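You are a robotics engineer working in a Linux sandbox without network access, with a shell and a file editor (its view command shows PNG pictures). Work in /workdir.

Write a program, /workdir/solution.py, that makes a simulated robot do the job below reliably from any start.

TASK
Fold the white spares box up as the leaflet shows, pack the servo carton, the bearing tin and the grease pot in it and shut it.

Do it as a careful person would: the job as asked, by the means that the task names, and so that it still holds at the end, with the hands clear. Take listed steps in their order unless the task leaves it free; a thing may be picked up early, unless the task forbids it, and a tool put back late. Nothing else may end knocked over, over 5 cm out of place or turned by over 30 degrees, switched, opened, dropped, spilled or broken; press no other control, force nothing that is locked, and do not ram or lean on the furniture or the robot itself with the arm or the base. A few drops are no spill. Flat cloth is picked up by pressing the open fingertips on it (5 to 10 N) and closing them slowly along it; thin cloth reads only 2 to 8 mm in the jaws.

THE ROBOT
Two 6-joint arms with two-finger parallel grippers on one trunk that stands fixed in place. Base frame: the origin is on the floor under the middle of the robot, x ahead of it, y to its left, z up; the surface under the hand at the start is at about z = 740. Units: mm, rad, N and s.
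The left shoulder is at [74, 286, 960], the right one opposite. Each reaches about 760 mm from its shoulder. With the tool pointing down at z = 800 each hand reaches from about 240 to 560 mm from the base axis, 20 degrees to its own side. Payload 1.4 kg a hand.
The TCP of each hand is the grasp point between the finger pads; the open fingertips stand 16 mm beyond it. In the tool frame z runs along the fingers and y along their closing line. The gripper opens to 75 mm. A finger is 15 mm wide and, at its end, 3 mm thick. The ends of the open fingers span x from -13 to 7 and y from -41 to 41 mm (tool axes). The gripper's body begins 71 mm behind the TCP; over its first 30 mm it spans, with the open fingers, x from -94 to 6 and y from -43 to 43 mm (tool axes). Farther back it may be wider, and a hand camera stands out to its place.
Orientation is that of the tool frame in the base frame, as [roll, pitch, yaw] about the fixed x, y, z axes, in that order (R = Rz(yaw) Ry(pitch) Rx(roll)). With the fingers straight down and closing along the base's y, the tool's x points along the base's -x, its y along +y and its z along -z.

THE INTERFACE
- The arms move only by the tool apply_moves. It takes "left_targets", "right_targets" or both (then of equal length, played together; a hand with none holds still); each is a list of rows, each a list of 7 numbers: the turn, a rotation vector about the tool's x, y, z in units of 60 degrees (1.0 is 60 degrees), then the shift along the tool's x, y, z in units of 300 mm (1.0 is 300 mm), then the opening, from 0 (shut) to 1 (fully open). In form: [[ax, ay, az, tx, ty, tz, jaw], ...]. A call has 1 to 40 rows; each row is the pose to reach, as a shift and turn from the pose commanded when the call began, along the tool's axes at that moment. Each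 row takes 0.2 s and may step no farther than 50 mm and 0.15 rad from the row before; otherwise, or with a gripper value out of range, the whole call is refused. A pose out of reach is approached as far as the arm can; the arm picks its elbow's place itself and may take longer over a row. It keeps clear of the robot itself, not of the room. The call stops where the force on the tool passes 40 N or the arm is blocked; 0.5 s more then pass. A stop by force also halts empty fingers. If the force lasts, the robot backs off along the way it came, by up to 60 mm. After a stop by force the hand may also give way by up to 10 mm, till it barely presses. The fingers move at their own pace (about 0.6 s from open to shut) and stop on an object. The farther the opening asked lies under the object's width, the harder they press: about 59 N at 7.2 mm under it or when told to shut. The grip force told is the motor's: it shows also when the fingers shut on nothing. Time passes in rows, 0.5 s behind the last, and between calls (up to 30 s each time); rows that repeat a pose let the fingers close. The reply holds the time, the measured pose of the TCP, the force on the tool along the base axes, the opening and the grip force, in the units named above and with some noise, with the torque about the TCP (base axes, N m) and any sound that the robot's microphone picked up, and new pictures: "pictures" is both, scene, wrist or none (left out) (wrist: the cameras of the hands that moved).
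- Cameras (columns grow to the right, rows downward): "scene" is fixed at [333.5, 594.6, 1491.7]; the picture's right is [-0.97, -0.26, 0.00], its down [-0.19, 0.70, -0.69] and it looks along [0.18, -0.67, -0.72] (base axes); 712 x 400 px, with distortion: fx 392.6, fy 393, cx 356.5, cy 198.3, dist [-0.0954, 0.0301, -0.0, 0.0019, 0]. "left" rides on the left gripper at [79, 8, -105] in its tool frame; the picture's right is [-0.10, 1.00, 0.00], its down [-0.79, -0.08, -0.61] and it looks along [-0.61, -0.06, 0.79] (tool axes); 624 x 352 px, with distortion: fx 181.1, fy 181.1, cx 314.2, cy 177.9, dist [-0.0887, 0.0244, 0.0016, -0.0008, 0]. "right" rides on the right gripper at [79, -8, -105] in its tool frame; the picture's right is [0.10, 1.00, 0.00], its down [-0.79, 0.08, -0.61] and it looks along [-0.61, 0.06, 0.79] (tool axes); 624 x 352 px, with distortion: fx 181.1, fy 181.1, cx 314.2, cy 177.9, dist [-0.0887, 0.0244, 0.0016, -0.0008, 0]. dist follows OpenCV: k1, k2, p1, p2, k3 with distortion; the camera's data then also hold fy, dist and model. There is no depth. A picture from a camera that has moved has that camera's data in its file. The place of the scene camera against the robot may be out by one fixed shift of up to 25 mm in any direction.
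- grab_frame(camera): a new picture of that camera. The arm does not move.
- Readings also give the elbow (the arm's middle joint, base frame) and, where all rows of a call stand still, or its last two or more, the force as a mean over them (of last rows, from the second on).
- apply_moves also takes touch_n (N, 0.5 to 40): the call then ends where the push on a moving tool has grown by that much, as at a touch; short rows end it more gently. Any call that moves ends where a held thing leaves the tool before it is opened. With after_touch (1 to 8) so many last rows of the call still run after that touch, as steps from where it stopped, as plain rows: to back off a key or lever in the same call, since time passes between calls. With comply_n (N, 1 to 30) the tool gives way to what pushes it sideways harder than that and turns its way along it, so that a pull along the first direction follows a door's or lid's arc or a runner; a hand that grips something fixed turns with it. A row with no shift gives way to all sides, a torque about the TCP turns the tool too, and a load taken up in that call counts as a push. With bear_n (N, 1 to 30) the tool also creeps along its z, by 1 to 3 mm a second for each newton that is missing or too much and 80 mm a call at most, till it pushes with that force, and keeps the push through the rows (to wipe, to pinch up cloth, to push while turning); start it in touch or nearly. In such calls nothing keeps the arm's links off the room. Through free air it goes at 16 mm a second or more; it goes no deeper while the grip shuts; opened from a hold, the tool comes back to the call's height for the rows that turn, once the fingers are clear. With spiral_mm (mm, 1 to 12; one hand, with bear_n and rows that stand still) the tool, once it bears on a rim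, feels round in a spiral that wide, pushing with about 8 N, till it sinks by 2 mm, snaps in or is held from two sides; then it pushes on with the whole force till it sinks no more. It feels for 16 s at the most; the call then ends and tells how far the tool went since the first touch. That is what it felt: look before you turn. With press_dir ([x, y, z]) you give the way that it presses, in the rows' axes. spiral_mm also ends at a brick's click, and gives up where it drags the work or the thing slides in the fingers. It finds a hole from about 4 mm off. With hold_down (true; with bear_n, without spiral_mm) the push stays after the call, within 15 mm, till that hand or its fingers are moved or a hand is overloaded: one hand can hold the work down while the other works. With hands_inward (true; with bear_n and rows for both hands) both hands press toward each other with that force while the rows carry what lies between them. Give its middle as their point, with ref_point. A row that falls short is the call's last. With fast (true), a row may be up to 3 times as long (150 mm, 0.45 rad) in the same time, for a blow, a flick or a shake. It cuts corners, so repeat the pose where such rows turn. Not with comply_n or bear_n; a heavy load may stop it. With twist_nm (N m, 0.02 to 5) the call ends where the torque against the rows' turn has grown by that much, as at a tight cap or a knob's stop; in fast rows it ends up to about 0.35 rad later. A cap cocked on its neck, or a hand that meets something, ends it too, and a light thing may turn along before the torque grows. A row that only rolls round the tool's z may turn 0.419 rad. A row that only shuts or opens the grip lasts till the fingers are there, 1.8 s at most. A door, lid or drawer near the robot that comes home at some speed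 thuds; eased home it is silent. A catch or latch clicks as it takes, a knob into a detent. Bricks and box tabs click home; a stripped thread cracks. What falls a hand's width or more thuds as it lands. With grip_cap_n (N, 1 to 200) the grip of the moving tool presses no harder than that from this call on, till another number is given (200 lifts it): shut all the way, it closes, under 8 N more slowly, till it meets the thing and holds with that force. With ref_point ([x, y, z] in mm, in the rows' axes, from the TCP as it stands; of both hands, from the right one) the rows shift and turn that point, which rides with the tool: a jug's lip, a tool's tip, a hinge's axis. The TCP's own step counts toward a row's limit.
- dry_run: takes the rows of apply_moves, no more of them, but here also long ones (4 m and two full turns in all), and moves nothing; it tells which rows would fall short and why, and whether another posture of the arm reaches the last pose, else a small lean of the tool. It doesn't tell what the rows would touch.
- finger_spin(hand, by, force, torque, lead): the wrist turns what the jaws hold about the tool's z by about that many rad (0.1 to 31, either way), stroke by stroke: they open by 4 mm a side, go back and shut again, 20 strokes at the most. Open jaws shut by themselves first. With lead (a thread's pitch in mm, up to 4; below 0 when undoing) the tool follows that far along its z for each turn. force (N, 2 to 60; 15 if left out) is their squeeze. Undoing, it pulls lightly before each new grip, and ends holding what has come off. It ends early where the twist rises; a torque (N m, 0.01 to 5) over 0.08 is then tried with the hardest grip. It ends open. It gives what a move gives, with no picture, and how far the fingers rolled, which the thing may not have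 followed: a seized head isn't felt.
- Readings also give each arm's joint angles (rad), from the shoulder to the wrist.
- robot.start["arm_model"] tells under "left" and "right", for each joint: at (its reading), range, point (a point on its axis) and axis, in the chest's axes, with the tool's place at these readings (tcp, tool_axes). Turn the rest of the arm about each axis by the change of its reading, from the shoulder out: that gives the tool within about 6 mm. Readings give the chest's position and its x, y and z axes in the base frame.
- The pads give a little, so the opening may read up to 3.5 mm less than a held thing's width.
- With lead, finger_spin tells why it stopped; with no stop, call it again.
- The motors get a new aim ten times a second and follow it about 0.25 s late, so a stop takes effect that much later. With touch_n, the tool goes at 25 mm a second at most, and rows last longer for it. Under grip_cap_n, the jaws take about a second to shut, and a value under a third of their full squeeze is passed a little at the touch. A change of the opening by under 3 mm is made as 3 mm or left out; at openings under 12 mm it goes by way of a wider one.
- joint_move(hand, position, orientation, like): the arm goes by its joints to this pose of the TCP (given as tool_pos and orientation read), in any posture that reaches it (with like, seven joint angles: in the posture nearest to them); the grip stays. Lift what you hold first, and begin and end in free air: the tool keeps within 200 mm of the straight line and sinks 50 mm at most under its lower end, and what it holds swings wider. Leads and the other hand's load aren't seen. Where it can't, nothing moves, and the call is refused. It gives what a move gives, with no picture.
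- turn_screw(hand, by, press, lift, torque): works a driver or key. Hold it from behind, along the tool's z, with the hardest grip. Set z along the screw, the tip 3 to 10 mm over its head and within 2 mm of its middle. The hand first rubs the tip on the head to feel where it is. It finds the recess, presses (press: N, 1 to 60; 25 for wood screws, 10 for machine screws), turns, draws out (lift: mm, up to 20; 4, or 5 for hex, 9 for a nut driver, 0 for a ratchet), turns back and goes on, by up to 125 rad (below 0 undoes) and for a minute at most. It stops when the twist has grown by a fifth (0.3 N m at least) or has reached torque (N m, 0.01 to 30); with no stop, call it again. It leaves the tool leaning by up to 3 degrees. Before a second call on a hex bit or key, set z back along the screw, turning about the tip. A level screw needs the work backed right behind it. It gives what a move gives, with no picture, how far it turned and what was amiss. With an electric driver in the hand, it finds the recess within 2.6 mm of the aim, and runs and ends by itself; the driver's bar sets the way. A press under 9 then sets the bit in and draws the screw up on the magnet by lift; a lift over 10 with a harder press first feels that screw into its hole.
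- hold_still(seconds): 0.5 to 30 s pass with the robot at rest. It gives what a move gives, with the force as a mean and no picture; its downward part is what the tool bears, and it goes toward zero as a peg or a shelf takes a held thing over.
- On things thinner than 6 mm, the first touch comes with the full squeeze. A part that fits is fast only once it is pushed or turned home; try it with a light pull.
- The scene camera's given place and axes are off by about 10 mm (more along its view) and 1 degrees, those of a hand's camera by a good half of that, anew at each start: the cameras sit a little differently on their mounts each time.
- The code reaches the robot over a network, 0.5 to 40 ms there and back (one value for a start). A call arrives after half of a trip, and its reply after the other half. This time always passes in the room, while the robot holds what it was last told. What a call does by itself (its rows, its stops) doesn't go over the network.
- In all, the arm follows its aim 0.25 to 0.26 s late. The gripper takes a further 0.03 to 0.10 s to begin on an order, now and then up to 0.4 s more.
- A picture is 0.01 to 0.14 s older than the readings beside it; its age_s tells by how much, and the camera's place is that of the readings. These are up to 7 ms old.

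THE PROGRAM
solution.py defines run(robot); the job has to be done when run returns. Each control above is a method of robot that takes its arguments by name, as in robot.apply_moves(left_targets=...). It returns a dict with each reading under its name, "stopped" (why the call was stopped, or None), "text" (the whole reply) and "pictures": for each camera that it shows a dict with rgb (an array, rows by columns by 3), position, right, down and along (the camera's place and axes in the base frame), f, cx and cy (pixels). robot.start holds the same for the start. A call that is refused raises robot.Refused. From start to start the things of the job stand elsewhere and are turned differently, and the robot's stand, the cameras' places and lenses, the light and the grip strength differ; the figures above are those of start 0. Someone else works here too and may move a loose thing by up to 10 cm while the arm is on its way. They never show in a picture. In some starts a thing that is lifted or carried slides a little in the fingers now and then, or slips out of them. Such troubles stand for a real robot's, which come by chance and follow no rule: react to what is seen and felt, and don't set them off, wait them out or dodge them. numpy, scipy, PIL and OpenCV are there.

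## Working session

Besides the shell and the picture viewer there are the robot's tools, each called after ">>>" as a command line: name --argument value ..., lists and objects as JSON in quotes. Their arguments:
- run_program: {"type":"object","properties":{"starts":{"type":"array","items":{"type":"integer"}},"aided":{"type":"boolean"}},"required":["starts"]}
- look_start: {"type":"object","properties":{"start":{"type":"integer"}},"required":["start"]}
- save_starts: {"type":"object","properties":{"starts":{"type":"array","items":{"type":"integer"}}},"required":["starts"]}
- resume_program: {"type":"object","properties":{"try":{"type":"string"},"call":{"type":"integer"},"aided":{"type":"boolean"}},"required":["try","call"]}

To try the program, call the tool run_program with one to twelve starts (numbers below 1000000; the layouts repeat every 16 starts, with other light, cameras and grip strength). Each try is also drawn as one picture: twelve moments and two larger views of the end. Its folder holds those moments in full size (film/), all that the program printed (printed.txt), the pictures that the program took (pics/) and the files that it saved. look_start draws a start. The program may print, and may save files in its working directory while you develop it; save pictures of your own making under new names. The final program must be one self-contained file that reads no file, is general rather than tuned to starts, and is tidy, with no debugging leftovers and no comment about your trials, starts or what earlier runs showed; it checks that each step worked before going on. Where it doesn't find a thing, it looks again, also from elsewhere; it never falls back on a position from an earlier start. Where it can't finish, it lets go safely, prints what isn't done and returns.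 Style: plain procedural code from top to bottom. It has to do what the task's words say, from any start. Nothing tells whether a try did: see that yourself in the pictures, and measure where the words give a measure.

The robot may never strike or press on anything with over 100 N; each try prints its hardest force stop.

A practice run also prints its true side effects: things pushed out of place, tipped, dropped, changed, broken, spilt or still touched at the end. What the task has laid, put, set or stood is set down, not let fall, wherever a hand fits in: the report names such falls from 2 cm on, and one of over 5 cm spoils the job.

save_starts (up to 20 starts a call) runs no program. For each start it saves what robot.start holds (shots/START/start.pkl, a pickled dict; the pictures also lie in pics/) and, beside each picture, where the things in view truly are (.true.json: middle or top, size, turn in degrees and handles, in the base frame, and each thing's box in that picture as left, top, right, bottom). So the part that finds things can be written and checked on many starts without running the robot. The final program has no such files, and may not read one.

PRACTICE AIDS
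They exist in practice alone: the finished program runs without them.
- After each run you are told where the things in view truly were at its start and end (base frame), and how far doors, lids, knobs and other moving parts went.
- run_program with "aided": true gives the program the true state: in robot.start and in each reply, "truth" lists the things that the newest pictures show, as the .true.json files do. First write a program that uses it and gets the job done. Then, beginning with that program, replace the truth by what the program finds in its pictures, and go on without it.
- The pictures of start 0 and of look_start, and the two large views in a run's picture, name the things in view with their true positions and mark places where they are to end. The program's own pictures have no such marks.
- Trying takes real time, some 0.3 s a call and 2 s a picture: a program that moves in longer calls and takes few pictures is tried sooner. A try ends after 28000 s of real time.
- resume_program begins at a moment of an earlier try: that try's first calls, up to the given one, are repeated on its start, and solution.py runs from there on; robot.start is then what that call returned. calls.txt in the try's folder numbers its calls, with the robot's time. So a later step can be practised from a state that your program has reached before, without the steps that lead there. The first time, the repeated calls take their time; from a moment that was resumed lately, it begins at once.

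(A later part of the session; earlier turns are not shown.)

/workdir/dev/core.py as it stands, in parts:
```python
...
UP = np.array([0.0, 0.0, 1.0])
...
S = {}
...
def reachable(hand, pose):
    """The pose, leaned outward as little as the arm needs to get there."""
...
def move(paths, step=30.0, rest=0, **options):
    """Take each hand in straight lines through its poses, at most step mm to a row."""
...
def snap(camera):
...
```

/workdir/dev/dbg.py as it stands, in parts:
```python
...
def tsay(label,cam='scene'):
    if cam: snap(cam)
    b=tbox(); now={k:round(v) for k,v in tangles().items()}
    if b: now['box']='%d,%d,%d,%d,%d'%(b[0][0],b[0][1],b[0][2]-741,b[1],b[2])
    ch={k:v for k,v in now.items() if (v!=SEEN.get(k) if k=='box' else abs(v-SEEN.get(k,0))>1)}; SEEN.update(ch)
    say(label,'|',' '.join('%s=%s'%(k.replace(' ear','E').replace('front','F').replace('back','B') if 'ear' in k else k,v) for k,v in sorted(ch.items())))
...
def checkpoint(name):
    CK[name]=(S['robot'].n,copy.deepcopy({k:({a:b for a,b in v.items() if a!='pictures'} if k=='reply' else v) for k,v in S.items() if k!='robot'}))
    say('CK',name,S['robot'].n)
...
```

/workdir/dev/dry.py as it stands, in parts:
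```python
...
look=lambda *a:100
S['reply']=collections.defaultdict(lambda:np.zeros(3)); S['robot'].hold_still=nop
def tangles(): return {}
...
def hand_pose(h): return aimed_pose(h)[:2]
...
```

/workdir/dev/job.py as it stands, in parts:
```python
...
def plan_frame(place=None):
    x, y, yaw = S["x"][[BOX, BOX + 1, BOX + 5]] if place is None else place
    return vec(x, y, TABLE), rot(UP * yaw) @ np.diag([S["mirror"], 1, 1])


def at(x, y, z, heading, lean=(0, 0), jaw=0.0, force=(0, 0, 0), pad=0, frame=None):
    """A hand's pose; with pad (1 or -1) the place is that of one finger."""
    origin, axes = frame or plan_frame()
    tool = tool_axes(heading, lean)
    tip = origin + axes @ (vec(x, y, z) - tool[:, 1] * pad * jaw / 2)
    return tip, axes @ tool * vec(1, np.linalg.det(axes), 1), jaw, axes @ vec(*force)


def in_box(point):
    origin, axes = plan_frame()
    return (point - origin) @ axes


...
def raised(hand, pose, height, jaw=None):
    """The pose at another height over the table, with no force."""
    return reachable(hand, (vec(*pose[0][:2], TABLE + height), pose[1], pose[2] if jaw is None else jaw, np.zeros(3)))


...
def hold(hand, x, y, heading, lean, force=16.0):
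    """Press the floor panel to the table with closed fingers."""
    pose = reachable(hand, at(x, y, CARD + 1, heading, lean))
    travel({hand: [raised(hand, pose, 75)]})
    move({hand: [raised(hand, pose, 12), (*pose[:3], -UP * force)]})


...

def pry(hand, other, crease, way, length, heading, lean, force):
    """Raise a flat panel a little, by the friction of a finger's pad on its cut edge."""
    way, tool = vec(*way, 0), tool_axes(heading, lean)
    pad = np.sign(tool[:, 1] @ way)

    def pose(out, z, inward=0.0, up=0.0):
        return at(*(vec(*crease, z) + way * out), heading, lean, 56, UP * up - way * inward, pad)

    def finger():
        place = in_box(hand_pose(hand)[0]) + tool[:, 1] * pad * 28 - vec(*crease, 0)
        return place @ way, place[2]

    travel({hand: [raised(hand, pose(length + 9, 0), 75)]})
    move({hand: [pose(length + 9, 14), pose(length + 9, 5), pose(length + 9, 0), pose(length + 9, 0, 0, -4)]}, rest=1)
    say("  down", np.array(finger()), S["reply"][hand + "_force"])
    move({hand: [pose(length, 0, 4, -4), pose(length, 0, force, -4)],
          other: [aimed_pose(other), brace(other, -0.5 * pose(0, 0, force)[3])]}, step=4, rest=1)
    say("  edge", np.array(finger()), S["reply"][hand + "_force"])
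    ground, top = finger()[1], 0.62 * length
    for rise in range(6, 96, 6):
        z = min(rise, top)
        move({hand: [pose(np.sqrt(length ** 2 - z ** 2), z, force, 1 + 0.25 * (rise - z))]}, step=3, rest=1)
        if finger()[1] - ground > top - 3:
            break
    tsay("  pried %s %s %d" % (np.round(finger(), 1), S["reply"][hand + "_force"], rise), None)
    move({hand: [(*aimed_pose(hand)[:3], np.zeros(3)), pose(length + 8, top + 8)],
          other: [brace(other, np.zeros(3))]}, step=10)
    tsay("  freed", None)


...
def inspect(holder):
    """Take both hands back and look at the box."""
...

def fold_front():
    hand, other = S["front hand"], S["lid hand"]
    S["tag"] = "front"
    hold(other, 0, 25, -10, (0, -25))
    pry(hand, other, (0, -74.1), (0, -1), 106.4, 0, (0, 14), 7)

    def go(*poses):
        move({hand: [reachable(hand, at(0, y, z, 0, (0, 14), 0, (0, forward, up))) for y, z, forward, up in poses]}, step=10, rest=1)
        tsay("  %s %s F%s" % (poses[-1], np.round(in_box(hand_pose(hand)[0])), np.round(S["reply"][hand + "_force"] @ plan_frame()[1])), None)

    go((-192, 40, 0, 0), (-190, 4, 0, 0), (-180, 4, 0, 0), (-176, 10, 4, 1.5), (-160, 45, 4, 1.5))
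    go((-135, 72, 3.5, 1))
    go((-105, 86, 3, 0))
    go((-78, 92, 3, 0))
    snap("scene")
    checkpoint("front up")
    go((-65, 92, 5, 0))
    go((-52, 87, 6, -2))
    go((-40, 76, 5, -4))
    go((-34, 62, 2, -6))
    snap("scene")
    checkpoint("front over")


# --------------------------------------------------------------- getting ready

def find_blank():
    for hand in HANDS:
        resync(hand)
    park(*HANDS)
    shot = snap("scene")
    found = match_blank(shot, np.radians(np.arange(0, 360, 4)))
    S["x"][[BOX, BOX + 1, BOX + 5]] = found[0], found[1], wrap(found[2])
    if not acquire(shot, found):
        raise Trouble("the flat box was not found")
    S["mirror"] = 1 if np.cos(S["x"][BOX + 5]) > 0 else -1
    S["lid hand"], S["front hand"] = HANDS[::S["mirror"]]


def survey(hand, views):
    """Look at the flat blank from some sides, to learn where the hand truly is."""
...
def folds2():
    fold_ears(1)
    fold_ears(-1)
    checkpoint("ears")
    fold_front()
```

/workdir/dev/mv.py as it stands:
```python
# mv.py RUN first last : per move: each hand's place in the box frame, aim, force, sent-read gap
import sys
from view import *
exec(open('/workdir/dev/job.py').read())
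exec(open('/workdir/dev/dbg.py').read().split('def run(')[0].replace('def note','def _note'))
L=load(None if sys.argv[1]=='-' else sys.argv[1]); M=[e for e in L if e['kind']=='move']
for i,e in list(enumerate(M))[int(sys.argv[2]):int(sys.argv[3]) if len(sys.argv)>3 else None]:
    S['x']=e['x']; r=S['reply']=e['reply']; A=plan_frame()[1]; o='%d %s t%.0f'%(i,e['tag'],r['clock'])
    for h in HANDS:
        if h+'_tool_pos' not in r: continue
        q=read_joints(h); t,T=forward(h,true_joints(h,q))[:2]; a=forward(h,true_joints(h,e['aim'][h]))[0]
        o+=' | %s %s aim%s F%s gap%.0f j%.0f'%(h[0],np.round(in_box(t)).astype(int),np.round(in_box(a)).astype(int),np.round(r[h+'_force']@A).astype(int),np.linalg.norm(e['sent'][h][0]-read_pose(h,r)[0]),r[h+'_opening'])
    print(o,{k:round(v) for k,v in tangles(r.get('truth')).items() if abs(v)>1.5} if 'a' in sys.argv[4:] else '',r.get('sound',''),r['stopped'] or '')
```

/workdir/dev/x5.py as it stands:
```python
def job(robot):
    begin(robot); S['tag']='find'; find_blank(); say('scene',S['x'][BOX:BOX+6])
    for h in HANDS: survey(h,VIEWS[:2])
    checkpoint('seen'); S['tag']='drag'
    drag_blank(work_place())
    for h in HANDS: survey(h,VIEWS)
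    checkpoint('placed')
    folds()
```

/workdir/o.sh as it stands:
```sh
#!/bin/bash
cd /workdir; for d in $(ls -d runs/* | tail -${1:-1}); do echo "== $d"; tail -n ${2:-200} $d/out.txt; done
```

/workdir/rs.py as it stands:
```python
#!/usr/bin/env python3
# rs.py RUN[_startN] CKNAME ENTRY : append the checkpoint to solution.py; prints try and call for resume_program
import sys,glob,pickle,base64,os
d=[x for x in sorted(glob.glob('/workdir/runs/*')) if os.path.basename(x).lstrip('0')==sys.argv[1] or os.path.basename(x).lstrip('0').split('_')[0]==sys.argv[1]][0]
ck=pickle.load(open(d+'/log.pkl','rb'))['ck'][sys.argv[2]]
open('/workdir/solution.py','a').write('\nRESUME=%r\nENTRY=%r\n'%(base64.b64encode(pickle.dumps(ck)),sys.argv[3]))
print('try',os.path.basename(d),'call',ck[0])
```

```bash
cd /workdir && ./o.sh
```

```text
== runs/024_start0
  twisted | BE-=50 box=380,15,0,22,0 side+=78 side-=77
    aim 92 got 86 effort 1.2 | BE-=107 side-=84
    aim 110 got 113 effort 1.6 | BE-=144
    aim 126 got 130 effort 1.4 | BE-=156 side-=78
  in | BE-=81 box=380,16,0,22,0 side-=74
  twisted | BE+=51
    aim 92 got 90 effort 1.2 | BE+=111 side+=82
    aim 114 got 115 effort 1.4 | BE+=148 side+=80
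    aim 126 got 132 effort 1.2 | BE+=157 side+=74
  in | BE+=82
  twisted | box=381,16,0,22,0 FE-=51 side-=81
    aim 92 got 93 effort 1.2 | FE-=98
    aim 117 got 119 effort 1.2 | FE-=134 side-=79
    aim 126 got 128 effort 1.0 | FE-=142 side-=72
  in | FE-=73
  twisted | FE+=50 side+=79
    aim 92 got 88 effort 1.2 | FE+=101 side+=85
    aim 112 got 109 effort 1.5 | FE+=133 side+=90
    aim 126 got 127 effort 1.6 | BE+=79 FE+=156 side+=68
  in | FE+=79
CK ears 129
  down [116.7   0.5] [-0.7, 0.9, 6.2]
  edge [105.4   1.2] [4.2, -8.0, 4.1]
  pried [82.4 64.5] [1.7, -5.3, 0.8] 60 | box=382,15,0,22,0 front=25 inner=12 top=14
  freed | front=5 inner=-1 top=-2
  (-160, 45, 4, 1.5) [  -0. -166.   53.] F[-0. -7.  1.] | front=21 inner=9 top=10
  (-135, 72, 3.5, 1) [  -0. -141.   80.] F[-1. -5.  3.] | front=36 inner=14 top=16
  (-105, 86, 3, 0) [  -1. -107.   99.] F[-1. -5.  5.] | front=57 FE-=75 side-=70 top=18
  (-78, 92, 3, 0) [ -1. -70. 106.] F[-2. -1.  2.] | front=82 FE+=86 FE-=86 inner=9 top=14
CK front up 150
  (-65, 92, 5, 0) [ -1. -45. 101.] F[-3. -3.  1.] | front=95 FE+=104 FE-=105
  (-52, 87, 6, -2) [ -1. -32.  94.] F[-2. -3.  3.] | front=98 FE+=112 FE-=114 inner=13 top=22
  (-40, 76, 5, -4) [ -2. -19.  80.] F[-1.  0.  6.] | FE+=122 FE-=122 top=40
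  (-34, 62, 2, -6) [ -1. -16.  70.] F[ 1. -0.  7.] | FE+=128 FE-=128 inner=17 side+=72 side-=72 top=48
CK front over 155
```

```bash
cd /workdir
python3 - <<'E'
s=open('dev/job.py').read()
a=s.index('def fold_front'); b=s.index('# --------------------------------------------------------------- getting ready')
s=s[:a]+'''def fold_front():
    hand, other = S["front hand"], S["lid hand"]
    S["tag"] = "front"
    hold(other, -12, 35, 0, (0, -27))
    pry(hand, other, (0, -74.1), (0, -1), 106.4, 0, (0, 14), 6.5, 54)

    def pose(y, z, forward=0.0, up=0.0, lean=14, jaw=0):
        return reachable(hand, at(-6, y, z, 0, (0, lean), jaw, (0, forward, up), 1))

    def go(*poses, rest=1):
        move({hand: list(poses)}, step=10, rest=rest)
        tip, tool = hand_pose(hand)
        tsay("  %s F%s j%.0f" % (np.round(in_box(tip + tool[:, 1] * S["mirror"] * S["jaw"][hand] / 2)), np.round(S["reply"][hand + "_force"] @ plan_frame()[1]), S["reply"][hand + "_opening"]), None)

    def lifted(degrees):
        c, s = np.cos(np.radians(degrees)), np.sin(np.radians(degrees))
        return pose(-70 - 104 * c, 104 * s - 20, 4, 2 * c)

    go(pose(-200, 55), pose(-198, 12), pose(-174, 12), lifted(25), lifted(45), lifted(65))
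    go(lifted(85), lifted(100))
    checkpoint("front up")
    roll()


def roll():
    hand, other = S["front hand"], S["lid hand"]
    S["tag"] = "roll"

    def go(*poses, rest=1):
        move({hand: list(poses)}, step=8, rest=rest)
        tip, tool = hand_pose(hand)
        tsay("  %s F%s j%.0f" % (np.round(in_box(tip + tool[:, 1] * S["mirror"] * S["jaw"][hand] / 2)), np.round(S["reply"][hand + "_force"] @ plan_frame()[1]), S["reply"][hand + "_opening"]), None)

    def pose(y, z, forward=0.0, up=0.0, lean=14, jaw=0):
        return reachable(hand, at(-6, y, z, 0, (0, lean), jaw, (0, forward, up), 1))

    go(pose(-45, 83, 6, -4, 18, 25))
    go(pose(-32, 69, 3.5, -7, 22, 50))
    go(pose(-28, 54, 1, -8, 22, 54))
    checkpoint("level")
    go(pose(-32, 40, 0, -9, 14, 47))
    go(pose(-41, 28, 0, -8, 6, 36))
    go(pose(-53, 20, 0, -5, 0, 24))
    go(pose(-62, 17, 0, -2, -2, 14))
    go(pose(-70, 17, 0, 0, -2, 0), rest=4)
    go(pose(-50, 17, 0, 0, -2, 40), rest=3)
    go(pose(-50, 80, 0, 0, 0, 40))
    inspect(other)
    snap("scene")
    tsay("rolled", None)
    checkpoint("rolled")


'''+s[b:]
s=s.replace("def pry(hand, other, crease, way, length, heading, lean, force):","def pry(hand, other, crease, way, length, heading, lean, force, degrees=38):")
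s=s.replace("top = finger()[1], 0.62 * length","top = finger()[1], length * np.sin(np.radians(degrees))").replace("range(6, 96, 6)","range(6, int(top) + 36, 6)")
s=s.replace("    checkpoint(\"ears\")\n    fold_front()","    checkpoint(\"ears\")\n    fold_front()")
open('dev/job.py','w').write(s)
E
python3 dev/dry.py 'setf(side=75,back_ear=78,front_ear=78)
for h in HANDS: travel({h:[ready(h)]})
fold_front()'; ./mk.sh dev/core.py dev/job.py dev/x5.py dev/dbg.py && ./rs.py 24 ears fold_front
```

```text
try 024_start0 call 129Traceback (most recent call last):
  File "/workdir/dev/dry.py", line 78, in <module>
    try: exec(sys.argv[1])
         ~~~~^^^^^^^^^^^^^
  File "<string>", line 3, in <module>
  File "<string>", line 919, in fold_front
  File "<string>", line 913, in go
TypeError: only length-1 arrays can be converted to Python scalars
```

>>> resume_program --try "024_start0" --call 129 --aided true

```text
start 0: the program ran to its end; ended at 285 s after 37 calls; force stops 0; side effects: none; picture: runs/025_start0/film.png
truly, at the start (base frame, mm): white spares box middle [419.0, -33.0, 741.0], turned 28.0 degrees; servo carton middle [520.0, -328.0, 750.0], turned 93.0 degrees; white spares box inside top [418.0, -31.0, 743.0], turned 28.0 degrees; bearing tin middle [435.0, -281.0, 749.0], turned -64.0 degrees; grease pot middle [580.0, -243.0, 750.0], turned -107.0 degrees; white spares box left back ear middle [269.0, -1.0, 741.0], turned to 0.0 degrees (shut 90.0, open 0.0); white spares box left lid wing middle [231.0, 90.0, 741.0], turned to 0.0 degrees (shut 90.0, open 0.0); white spares box back wall middle [372.0, 55.0, 741.0], turned to -0.0 degrees (shut 90.0, open 0.0); white spares box lid middle [326.0, 138.0, 741.0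], turned to -0.0 degrees (shut 90.0, open 0.0); white spares box left front ear middle [364.0, -177.0, 741.0], turned to -0.0 degrees (shut 90.0, open 0.0); white spares box left side middle [316.0, -89.0, 741.0], turned to 0.0 degrees (shut 90.0, open 0.0); white spares box lid flap middle [284.0, 217.0, 741.0], turned to 0.0 degrees (shut 90.0, open 0.0); white spares box right lid wing middle [418.0, 191.0, 741.0], turned to 0.0 degrees (shut 90.0, open 0.0); white spares box right back ear middle [475.0, 110.0, 741.0], turned to 0.0 degrees (shut 90.0, open 0.0); white spares box wall top middle [480.0, -146.0, 741.0], turned to -0.0 degrees (shut 90.0, open 0.0); white spares box inner wall middle [494.0, -171.0, 741.0], turned to -0.0 degrees (shut 90.0, open 0.0)
truly, at the end (base frame, mm): white spares box middle [391.0, 16.0, 741.0], turned 21.0 degrees; servo carton middle [520.0, -328.0, 750.0], turned 93.0 degrees; white spares box inside top [390.0, 18.0, 743.0], turned 21.0 degrees; bearing tin middle [435.0, -281.0, 749.0], turned -64.0 degrees; grease pot middle [580.0, -243.0, 750.0], turned -107.0 degrees; white spares box inner wall middle [427.0, -78.0, 813.0], turned to 18.2 degrees (shut 90.0, open 0.0); white spares box wall top middle [429.0, -83.0, 785.0], turned to 33.7 degrees (shut 90.0, open 0.0); white spares box front wall middle [423.0, -68.0, 762.0], turned to 51.3 degrees (shut 90.0, open 0.0); white spares box lid middle [321.0, 197.0, 742.0], turned to -0.0 degrees (shut 90.0, open 0.0); white spares box back wall middle [355.0, 109.0, 742.0], turned to 0.0 degrees (shut 90.0, open 0.0); white spares box right front ear middle [482.0, -30.0, 772.0], turned to 79.0 degrees (shut 90.0, open 0.0); white spares box right back ear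 middle [428.0, 115.0, 772.0], turned to 72.2 degrees (shut 90.0, open 0.0); white spares box left front ear middle [354.0, -81.0, 773.0], turned to 77.0 degrees (shut 90.0, open 0.0); white spares box left back ear middle [298.0, 61.0, 773.0], turned to 80.4 degrees (shut 90.0, open 0.0); white spares box right lid wing middle [419.0, 239.0, 742.0], turned to 0.1 degrees (shut 90.0, open 0.0); white spares box left lid wing middle [221.0, 162.0, 742.0], turned to 0.1 degrees (shut 90.0, open 0.0)
truly, parts that move: white spares box left back ear turns from 90 (shut) to 0 (open) degrees: 0 at the start, -1 to 156.5 on the way, 80.4 at the end; white spares box left lid wing turns from 90 (shut) to 0 (open) degrees: 0 at the start, 0 to 0.1 on the way, 0.1 at the end; white spares box back wall turns from 90 (shut) to 0 (open) degrees: -0 at the start, -0 to 0.2 on the way, 0 at the end; white spares box lid turns from 90 (shut) to 0 (open) degrees: -0 at the start, -0.2 to -0 on the way, -0 at the end; white spares box left front ear turns from 90 (shut) to 0 (open) degrees: -0 at the start, -1 to 141.9 on the way, 77 at the end; white spares box left side turns from 90 (shut) to 0 (open) degrees: 0 at the start, 0 to 84.3 on the way, 76.8 at the end; white spares box lid flap turns from 90 (shut) to 0 (open) degrees: 0 at the start, 0 to 0 on the way, 0 at the end; white spares box right lid wing turns from 90 (shut) to 0 (open) degrees: 0 at the start, 0 to 0.1 on the way, 0.1 at the end
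```

```bash
cd /workdir && ./o.sh
```

```text
== runs/025_start0
  down [117.1   0. ] [-2.6, 0.0, 6.4]
  edge [105.8   1.2] [4.0, -6.9, 5.1]
  pried [37.2 91.8] [1.1, -0.2, -0.2] 78 | BE+=72 BE-=80 box=389,17,0,21,0 front=12 FE+=79 FE-=73 side+=83 side-=71
  freed | 
  [  -8. -103.   85.] F[-1. -2.  1.] j0 | front=66 FE+=85 FE-=80 inner=9 top=10
  [ -9. -52.  85.] F[-5. -5.  0.] j0 | front=94 FE+=130 FE-=101 inner=13 top=19
CK front up 150
  [ -8. -37.  82.] F[ 0. -4.  2.] j25 | FE+=140 FE-=108 top=36
  [ -8. -23.  75.] F[ 0. -1. 10.] j49 | FE+=130 FE-=111 inner=11 side-=78 top=53
  [ -7. -22.  74.] F[-3. -1. 17.] j52 | FE+=128
CK level 153
  [ -7. -27.  66.] F[-2. -1. 18.] j46 | FE+=118 inner=13 side-=81 top=62
  [ -7. -36.  58.] F[-3. -2. 19.] j36 | front=92 FE+=114 inner=28 side-=83 top=58
  [ -7. -46.  56.] F[-1. -1. 17.] j26 | inner=38 top=53
  [ -6. -53.  56.] F[ 0. -0. 16.] j15 | inner=32 top=58
  [ -6. -65.  56.] F[ 0.  0. 16.] j0 | FE+=109 FE-=107 inner=25 top=63
  [ -6. -60.  56.] F[-1. -2. 14.] j40 | 
  [ -6. -60.  77.] F[-1. -2. -1.] j40 | front=82 FE+=88 FE-=88 inner=20 side-=79 top=39
rolled | box=391,16,0,21,0 front=51 FE+=79 FE-=77 inner=18 top=34
CK rolled 166
```

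```bash
cd /workdir && sed -i "s/S\['reply'\]=collections.defaultdict(lambda:np.zeros(3))/class DD(dict):\n    def __missing__(s,k): return 0.0 if 'opening' in k else np.zeros(3)\nS['reply']=DD()/" dev/dry.py; python3 dev/mv.py - 0 19 a | sed "s/'//g; s/back ear/BE/g; s/front ear/FE/g; s/ gap[0-9]* j[0-9]*//g" | cut -c1-250
```

```text
0 front t230 | l [-12  37  74] aim[-12  35  75] F[0 1 1] | r [  10 -149  107] aim[  10 -148  110] F[ 3 -1  0] {BE-: 80, BE+: 79, side-: 71, FE+: 79, side+: 68, FE-: 73}  
1 front t232 | l [-17  46   0] aim[-12  35   4] F[-1  1 21] | r [  10 -149  107] aim[  10 -148  110] F[3 0 0] {BE-: 80, side-: 71, BE+: 72, side+: 83, FE+: 79, FE-: 73}  
2 front t233 | l [-17  46   0] aim[-12  35   4] F[ 0  2 21] | r [  -1 -163   74] aim[   0 -162   75] F[4 0 1] {BE-: 80, side-: 71, BE+: 72, FE-: 73, side+: 83, FE+: 79}  
3 front t235 | l [-17  46   0] aim[-12  35   4] F[ 0  1 20] | r [  -3 -164    6] aim[   0 -162    7] F[-2  1  6] {BE-: 80, side-: 71, BE+: 72, FE-: 73, FE+: 79, side+: 83}  
4 front t237 | l [-17  45   1] aim[-12  35   4] F[ 1  5 22] | r [  -3 -150    7] aim[   0 -153    7] F[ 1 -8  5] {BE-: 80, side-: 71, BE+: 72, FE-: 73, FE+: 79, side+: 83}  
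5 front t238 | l [-17  45   1] aim[-12  35   4] F[-1  5 22] | r [  -3 -150   12] aim[   0 -153   13] F[-1 -7 -2] {BE-: 80, front: 2, side-: 71, BE+: 72, FE-: 73, FE+: 79, side+: 83}  
6 front t240 | l [-17  45   1] aim[-12  35   4] F[ 0  6 21] | r [  -3 -149   18] aim[   0 -153   19] F[ 1 -7  0] {inner: 2, top: 2, BE-: 80, front: 4, side-: 71, BE+: 72, FE-: 73, FE+: 79, side+: 83}  
7 front t241 | l [-17  45   1] aim[-12  35   4] F[-2  7 23] | r [  -3 -149   26] aim[   0 -152   25] F[ 1 -6  0] {inner: 4, top: 4, BE-: 80, front: 6, side-: 71, BE+: 72, FE-: 73, FE+: 79, side+: 83}  
8 front t242 | l [-17  45   1] aim[-12  35   4] F[-1  6 23] | r [  -3 -147   31] aim[   0 -151   31] F[-1 -7 -1] {inner: 5, top: 6, BE-: 80, front: 7, side-: 71, BE+: 72, FE-: 73, FE+: 79, side+: 83}  
9 front t244 | l [-17  45   1] aim[-12  35   4] F[ 0  5 23] | r [  -3 -146   37] aim[   0 -149   37] F[ 0 -6 -1] {inner: 6, top: 7, BE-: 80, front: 9, side-: 71, BE+: 72, FE-: 73, FE+: 79, side+: 83}  
10 front t245 | l [-17  45   1] aim[-12  35   4] F[ 0  5 22] | r [  -3 -143   44] aim[   0 -147   43] F[ 0 -6  0] {inner: 8, top: 9, BE-: 80, front: 11, side-: 71, BE+: 72, FE-: 73, FE+: 79, side+: 83}  
11 front t246 | l [-17  45   1] aim[-12  35   4] F[-1  6 23] | r [  -3 -140   50] aim[   0 -145   49] F[-1 -6  0] {inner: 10, top: 11, BE-: 80, front: 13, side-: 71, BE+: 72, FE-: 73, FE+: 79, side+: 83}  
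12 front t248 | l [-17  45   1] aim[-12  35   4] F[-1  5 21] | r [  -3 -137   57] aim[   0 -142   55] F[-1 -6  0] {inner: 12, top: 13, BE-: 80, front: 16, side-: 71, BE+: 72, FE-: 73, FE+: 79, side+: 83}  
13 front t249 | l [-17  45   1] aim[-12  35   4] F[ 0  5 23] | r [  -3 -133   64] aim[   0 -139   61] F[ 0 -6  0] {inner: 12, BE-: 80, top: 13, front: 20, side-: 71, BE+: 72, FE-: 73, FE+: 79, side+: 83}  
14 front t251 | l [-17  45   1] aim[-12  35   4] F[ 0  6 21] | r [  -3 -128   71] aim[   0 -135   67] F[ 1 -6  1] {inner: 12, BE-: 80, top: 13, front: 25, side-: 71, BE+: 72, FE-: 73, FE+: 79, side+: 83}  
15 front t252 | l [-17  45   1] aim[-12  35   4] F[ 0  5 22] | r [  -3 -121   80] aim[   0 -130   73] F[-1 -6  1] {inner: 12, BE-: 80, top: 13, front: 30, side-: 71, BE+: 72, FE-: 73, FE+: 79, side+: 83}  
16 front t253 | l [-17  45   1] aim[-12  35   4] F[ 0  5 22] | r [  -3 -114   87] aim[   0 -125   79] F[ 2 -5  2] {inner: 12, BE-: 80, top: 13, front: 36, side-: 71, BE+: 72, FE-: 73, FE+: 79, side+: 83}  
17 front t255 | l [-17  45   1] aim[-12  35   4] F[ 0  6 21] | r [ -5 -82  99] aim[   0 -119   85] F[ 1 -1  0] {BE-: 80, side-: 71, BE+: 72, FE-: 73, front: 12, FE+: 79, side+: 83}  
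18 front t257 | l [-18  46   0] aim[-12  35   4] F[ 1  2 22] | r [   0 -159  101] aim[   0 -161  101] F[ 1  0 -1] {BE-: 80, side-: 71, BE+: 72, front: 12, side+: 83, FE-: 73, FE+: 79}  
```

```bash
cd /workdir && python3 - <<'E'
s=open('dev/job.py').read()
s=s.replace("move({hand: [raised(hand, pose, 12), (*pose[:3], -UP * force)]})","move({hand: [raised(hand, pose, 10), raised(hand, pose, -3), raised(hand, pose, -4), (*pose[:3], -UP * force)]})")
s=s.replace("hold(other, -12, 35, 0, (0, -27))","hold(other, -14, 25, 0, (0, -25))")
s=s.replace("(0, 14), 6.5, 54)","(0, 14), 6.5, 48)")
s=s.replace("for rise in range(6, int(top) + 36, 6):","for rise in range(8, int(top) + 36, 8):")
s=s.replace("z, force, 1 + 0.25 * (rise - z))]}, step=3, rest=1)","z, force * (1 - 0.25 * z / top), 1 + 0.25 * (rise - z))]}, step=4, rest=1)")
s=s.replace("return pose(-70 - 104 * c, 104 * s - 20, 4, 2 * c)","return pose(-70 - 104 * c, 104 * s - 20, 3.7, 2 * c)")
a=s.index('    go(pose(-45, 83, 6, -4, 18, 25))'); b=s.index('    go(pose(-50, 17, 0, 0, -2, 40), rest=3)')
s=s[:a]+'''    go(pose(-46, 80, 4, -4.5, 18, 40))
    go(pose(-36, 67, 1.5, -6.5, 20, 70))
    go(pose(-35, 54, 0, -7.5, 20, 66))
    checkpoint("level")
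    go(pose(-37, 39, 0, -8, 14, 52))
    go(pose(-45, 27, 0, -7, 6, 36))
    go(pose(-54, 20, 0, -5, 0, 24))
    go(pose(-62, 17, 0, -2, -2, 14))
    go(pose(-70, 17, 0, 0, -2, 0), rest=4)
'''+s[b:]
open('dev/job.py','w').write(s)
E
python3 dev/dry.py 'setf(side=75,back_ear=78,front_ear=78)
for h in HANDS: travel({h:[ready(h)]})
fold_front()'; ./mk.sh dev/core.py dev/job.py dev/x5.py dev/dbg.py && ./rs.py 24 ears fold_front
```

```text
None          4s far=-497(rfback)
front        31s far=-529(rj5) l:back ear+=0(fback@hold:59<fold_front:227)
roll         18s arms=30(j5/j5) far=-497(rfback) l:back ear+=4(fback@lift_off:64<inspect:164)
try 024_start0 call 129
```

>>> resume_program --try "024_start0" --call 129 --aided true

```text
start 0: the program ran to its end; ended at 279 s after 33 calls; force stops 0; side effects: none; picture: runs/026_start0/film.png
truly, at the start (base frame, mm): white spares box middle [419.0, -33.0, 741.0], turned 28.0 degrees; servo carton middle [520.0, -328.0, 750.0], turned 93.0 degrees; white spares box inside top [418.0, -31.0, 743.0], turned 28.0 degrees; bearing tin middle [435.0, -281.0, 749.0], turned -64.0 degrees; grease pot middle [580.0, -243.0, 750.0], turned -107.0 degrees; white spares box left back ear middle [269.0, -1.0, 741.0], turned to 0.0 degrees (shut 90.0, open 0.0); white spares box left lid wing middle [231.0, 90.0, 741.0], turned to 0.0 degrees (shut 90.0, open 0.0); white spares box back wall middle [372.0, 55.0, 741.0], turned to -0.0 degrees (shut 90.0, open 0.0); white spares box lid middle [326.0, 138.0, 741.0], turned to -0.0 degrees (shut 90.0, open 0.0); white spares box left front ear middle [364.0, -177.0, 741.0], turned to -0.0 degrees (shut 90.0, open 0.0); white spares box left side middle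 [316.0, -89.0, 741.0], turned to 0.0 degrees (shut 90.0, open 0.0); white spares box lid flap middle [284.0, 217.0, 741.0], turned to 0.0 degrees (shut 90.0, open 0.0); white spares box right lid wing middle [418.0, 191.0, 741.0], turned to 0.0 degrees (shut 90.0, open 0.0); white spares box right back ear middle [475.0, 110.0, 741.0], turned to 0.0 degrees (shut 90.0, open 0.0); white spares box wall top middle [480.0, -146.0, 741.0], turned to -0.0 degrees (shut 90.0, open 0.0); white spares box inner wall middle [494.0, -171.0, 741.0], turned to -0.0 degrees (shut 90.0, open 0.0)
truly, at the end (base frame, mm): white spares box middle [383.0, 13.0, 741.0], turned 22.0 degrees; servo carton middle [520.0, -328.0, 750.0], turned 93.0 degrees; white spares box inside top [382.0, 14.0, 743.0], turned 22.0 degrees; bearing tin middle [435.0, -281.0, 749.0], turned -64.0 degrees; grease pot middle [580.0, -243.0, 750.0], turned -107.0 degrees; white spares box inner wall middle [441.0, -133.0, 742.0], turned to 0.0 degrees (shut 90.0, open 0.0); white spares box wall top middle [430.0, -107.0, 741.0], turned to 0.0 degrees (shut 90.0, open 0.0); white spares box right front ear middle [480.0, -31.0, 776.0], turned to 78.8 degrees (shut 90.0, open 0.0); white spares box front wall middle [420.0, -80.0, 742.0], turned to -0.0 degrees (shut 90.0, open 0.0); white spares box lid middle [311.0, 193.0, 742.0], turned to -0.1 degrees (shut 90.0, open 0.0); white spares box right back ear middle [423.0, 114.0, 775.0], turned to 73.0 degrees (shut 90.0, open 0.0); white spares box back wall middle [346.0, 106.0, 742.0], turned to 0.1 degrees (shut 90.0, open 0.0); white spares box left front ear middle [344.0, -88.0, 775.0], turned to 73.3 degrees (shut 90.0, open 0.0); white spares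 box left back ear middle [287.0, 56.0, 775.0], turned to 80.5 degrees (shut 90.0, open 0.0); white spares box right lid wing middle [409.0, 236.0, 742.0], turned to 0.1 degrees (shut 90.0, open 0.0); white spares box left lid wing middle [211.0, 157.0, 742.0], turned to 0.1 degrees (shut 90.0, open 0.0)
truly, parts that move: white spares box left back ear turns from 90 (shut) to 0 (open) degrees: 0 at the start, 0 to 80.5 on the way, 80.5 at the end; white spares box left lid wing turns from 90 (shut) to 0 (open) degrees: 0 at the start, 0 to 0.1 on the way, 0.1 at the end; white spares box back wall turns from 90 (shut) to 0 (open) degrees: -0 at the start, -0 to 0.1 on the way, 0.1 at the end; white spares box lid turns from 90 (shut) to 0 (open) degrees: -0 at the start, -0.1 to -0 on the way, -0.1 at the end; white spares box left front ear turns from 90 (shut) to 0 (open) degrees: -0 at the start, -0 to 73.4 on the way, 73.3 at the end; white spares box left side turns from 90 (shut) to 0 (open) degrees: 0 at the start, 0 to 71.1 on the way, 71.1 at the end; white spares box lid flap turns from 90 (shut) to 0 (open) degrees: 0 at the start, 0 to 0 on the way, 0 at the end; white spares box right lid wing turns from 90 (shut) to 0 (open) degrees: 0 at the start, 0 to 0.1 on the way, 0.1 at the end
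```

```bash
cd /workdir && ./o.sh
```

```text
== runs/026_start0
  down [117.7   0.5] [-0.7, -0.3, 5.7]
  edge [107.5   1.1] [4.6, -6.4, 6.3]
  pried [50.3 78.4] [1.7, 0.4, -0.7] 72 | BE+=73 BE-=80 box=383,13,0,22,0 FE+=79 FE-=73 side+=69 side-=71
  freed | 
  [ -9. -94.  77.] F[-0. -0. -1.] j0 | 
  [ -6. -31.  87.] F[-2. -1.  0.] j0 | 
CK front up 146
  [-10. -31.  71.] F[-3.  1.  0.] j40 | 
  [-12. -35.  47.] F[-1.  0.  1.] j70 | 
  [-11. -39.  31.] F[ 1. -0. -0.] j67 | 
CK level 149
  [ -8. -45.  15.] F[-2. -1.  1.] j52 | 
  [ -8. -48.   8.] F[-2. -1.  0.] j36 | 
  [ -7. -54.   7.] F[-1. -1.  1.] j24 | 
  [ -7. -62.   9.] F[-2. -0. -0.] j14 | 
  [ -8. -71.  10.] F[0. 0. 0.] j0 | 
  [-10. -51.  11.] F[-0.  0. -1.] j40 | 
  [ -7. -50.  76.] F[-1.  1. -1.] j40 | 
rolled | 
CK rolled 162
```

```bash
cd /workdir; wc -l dev/*.py; cat mk.sh rs.py o.sh
```

```text
    7 dev/cam.py
  677 dev/core.py
   60 dev/dbg.py
   83 dev/dry.py
   17 dev/e1.py
   29 dev/e2.py
   32 dev/fitarm.py
   45 dev/fitguard.py
   42 dev/flat.py
   17 dev/gaps.py
  363 dev/job.py
   27 dev/kin.py
   65 dev/lib0.py
   13 dev/mv.py
   15 dev/tops.py
   56 dev/view.py
   72 dev/x0.py
   34 dev/x1.py
   37 dev/x2.py
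   24 dev/x3.py
   32 dev/x4.py
    8 dev/x5.py
   31 dev/x6.py
   34 dev/x7.py
 1820 total
#!/bin/bash
cd /workdir; cat "$@" > solution.py
#!/usr/bin/env python3
# rs.py RUN[_startN] CKNAME ENTRY : append the checkpoint to solution.py; prints try and call for resume_program
import sys,glob,pickle,base64,os
d=[x for x in sorted(glob.glob('/workdir/runs/*')) if os.path.basename(x).lstrip('0')==sys.argv[1] or os.path.basename(x).lstrip('0').split('_')[0]==sys.argv[1]][0]
ck=pickle.load(open(d+'/log.pkl','rb'))['ck'][sys.argv[2]]
open('/workdir/solution.py','a').write('\nRESUME=%r\nENTRY=%r\n'%(base64.b64encode(pickle.dumps(ck)),sys.argv[3]))
print('try',os.path.basename(d),'call',ck[0])
#!/bin/bash
cd /workdir; for d in $(ls -d runs/* | tail -${1:-1}); do echo "== $d"; tail -n ${2:-200} $d/out.txt; done
```

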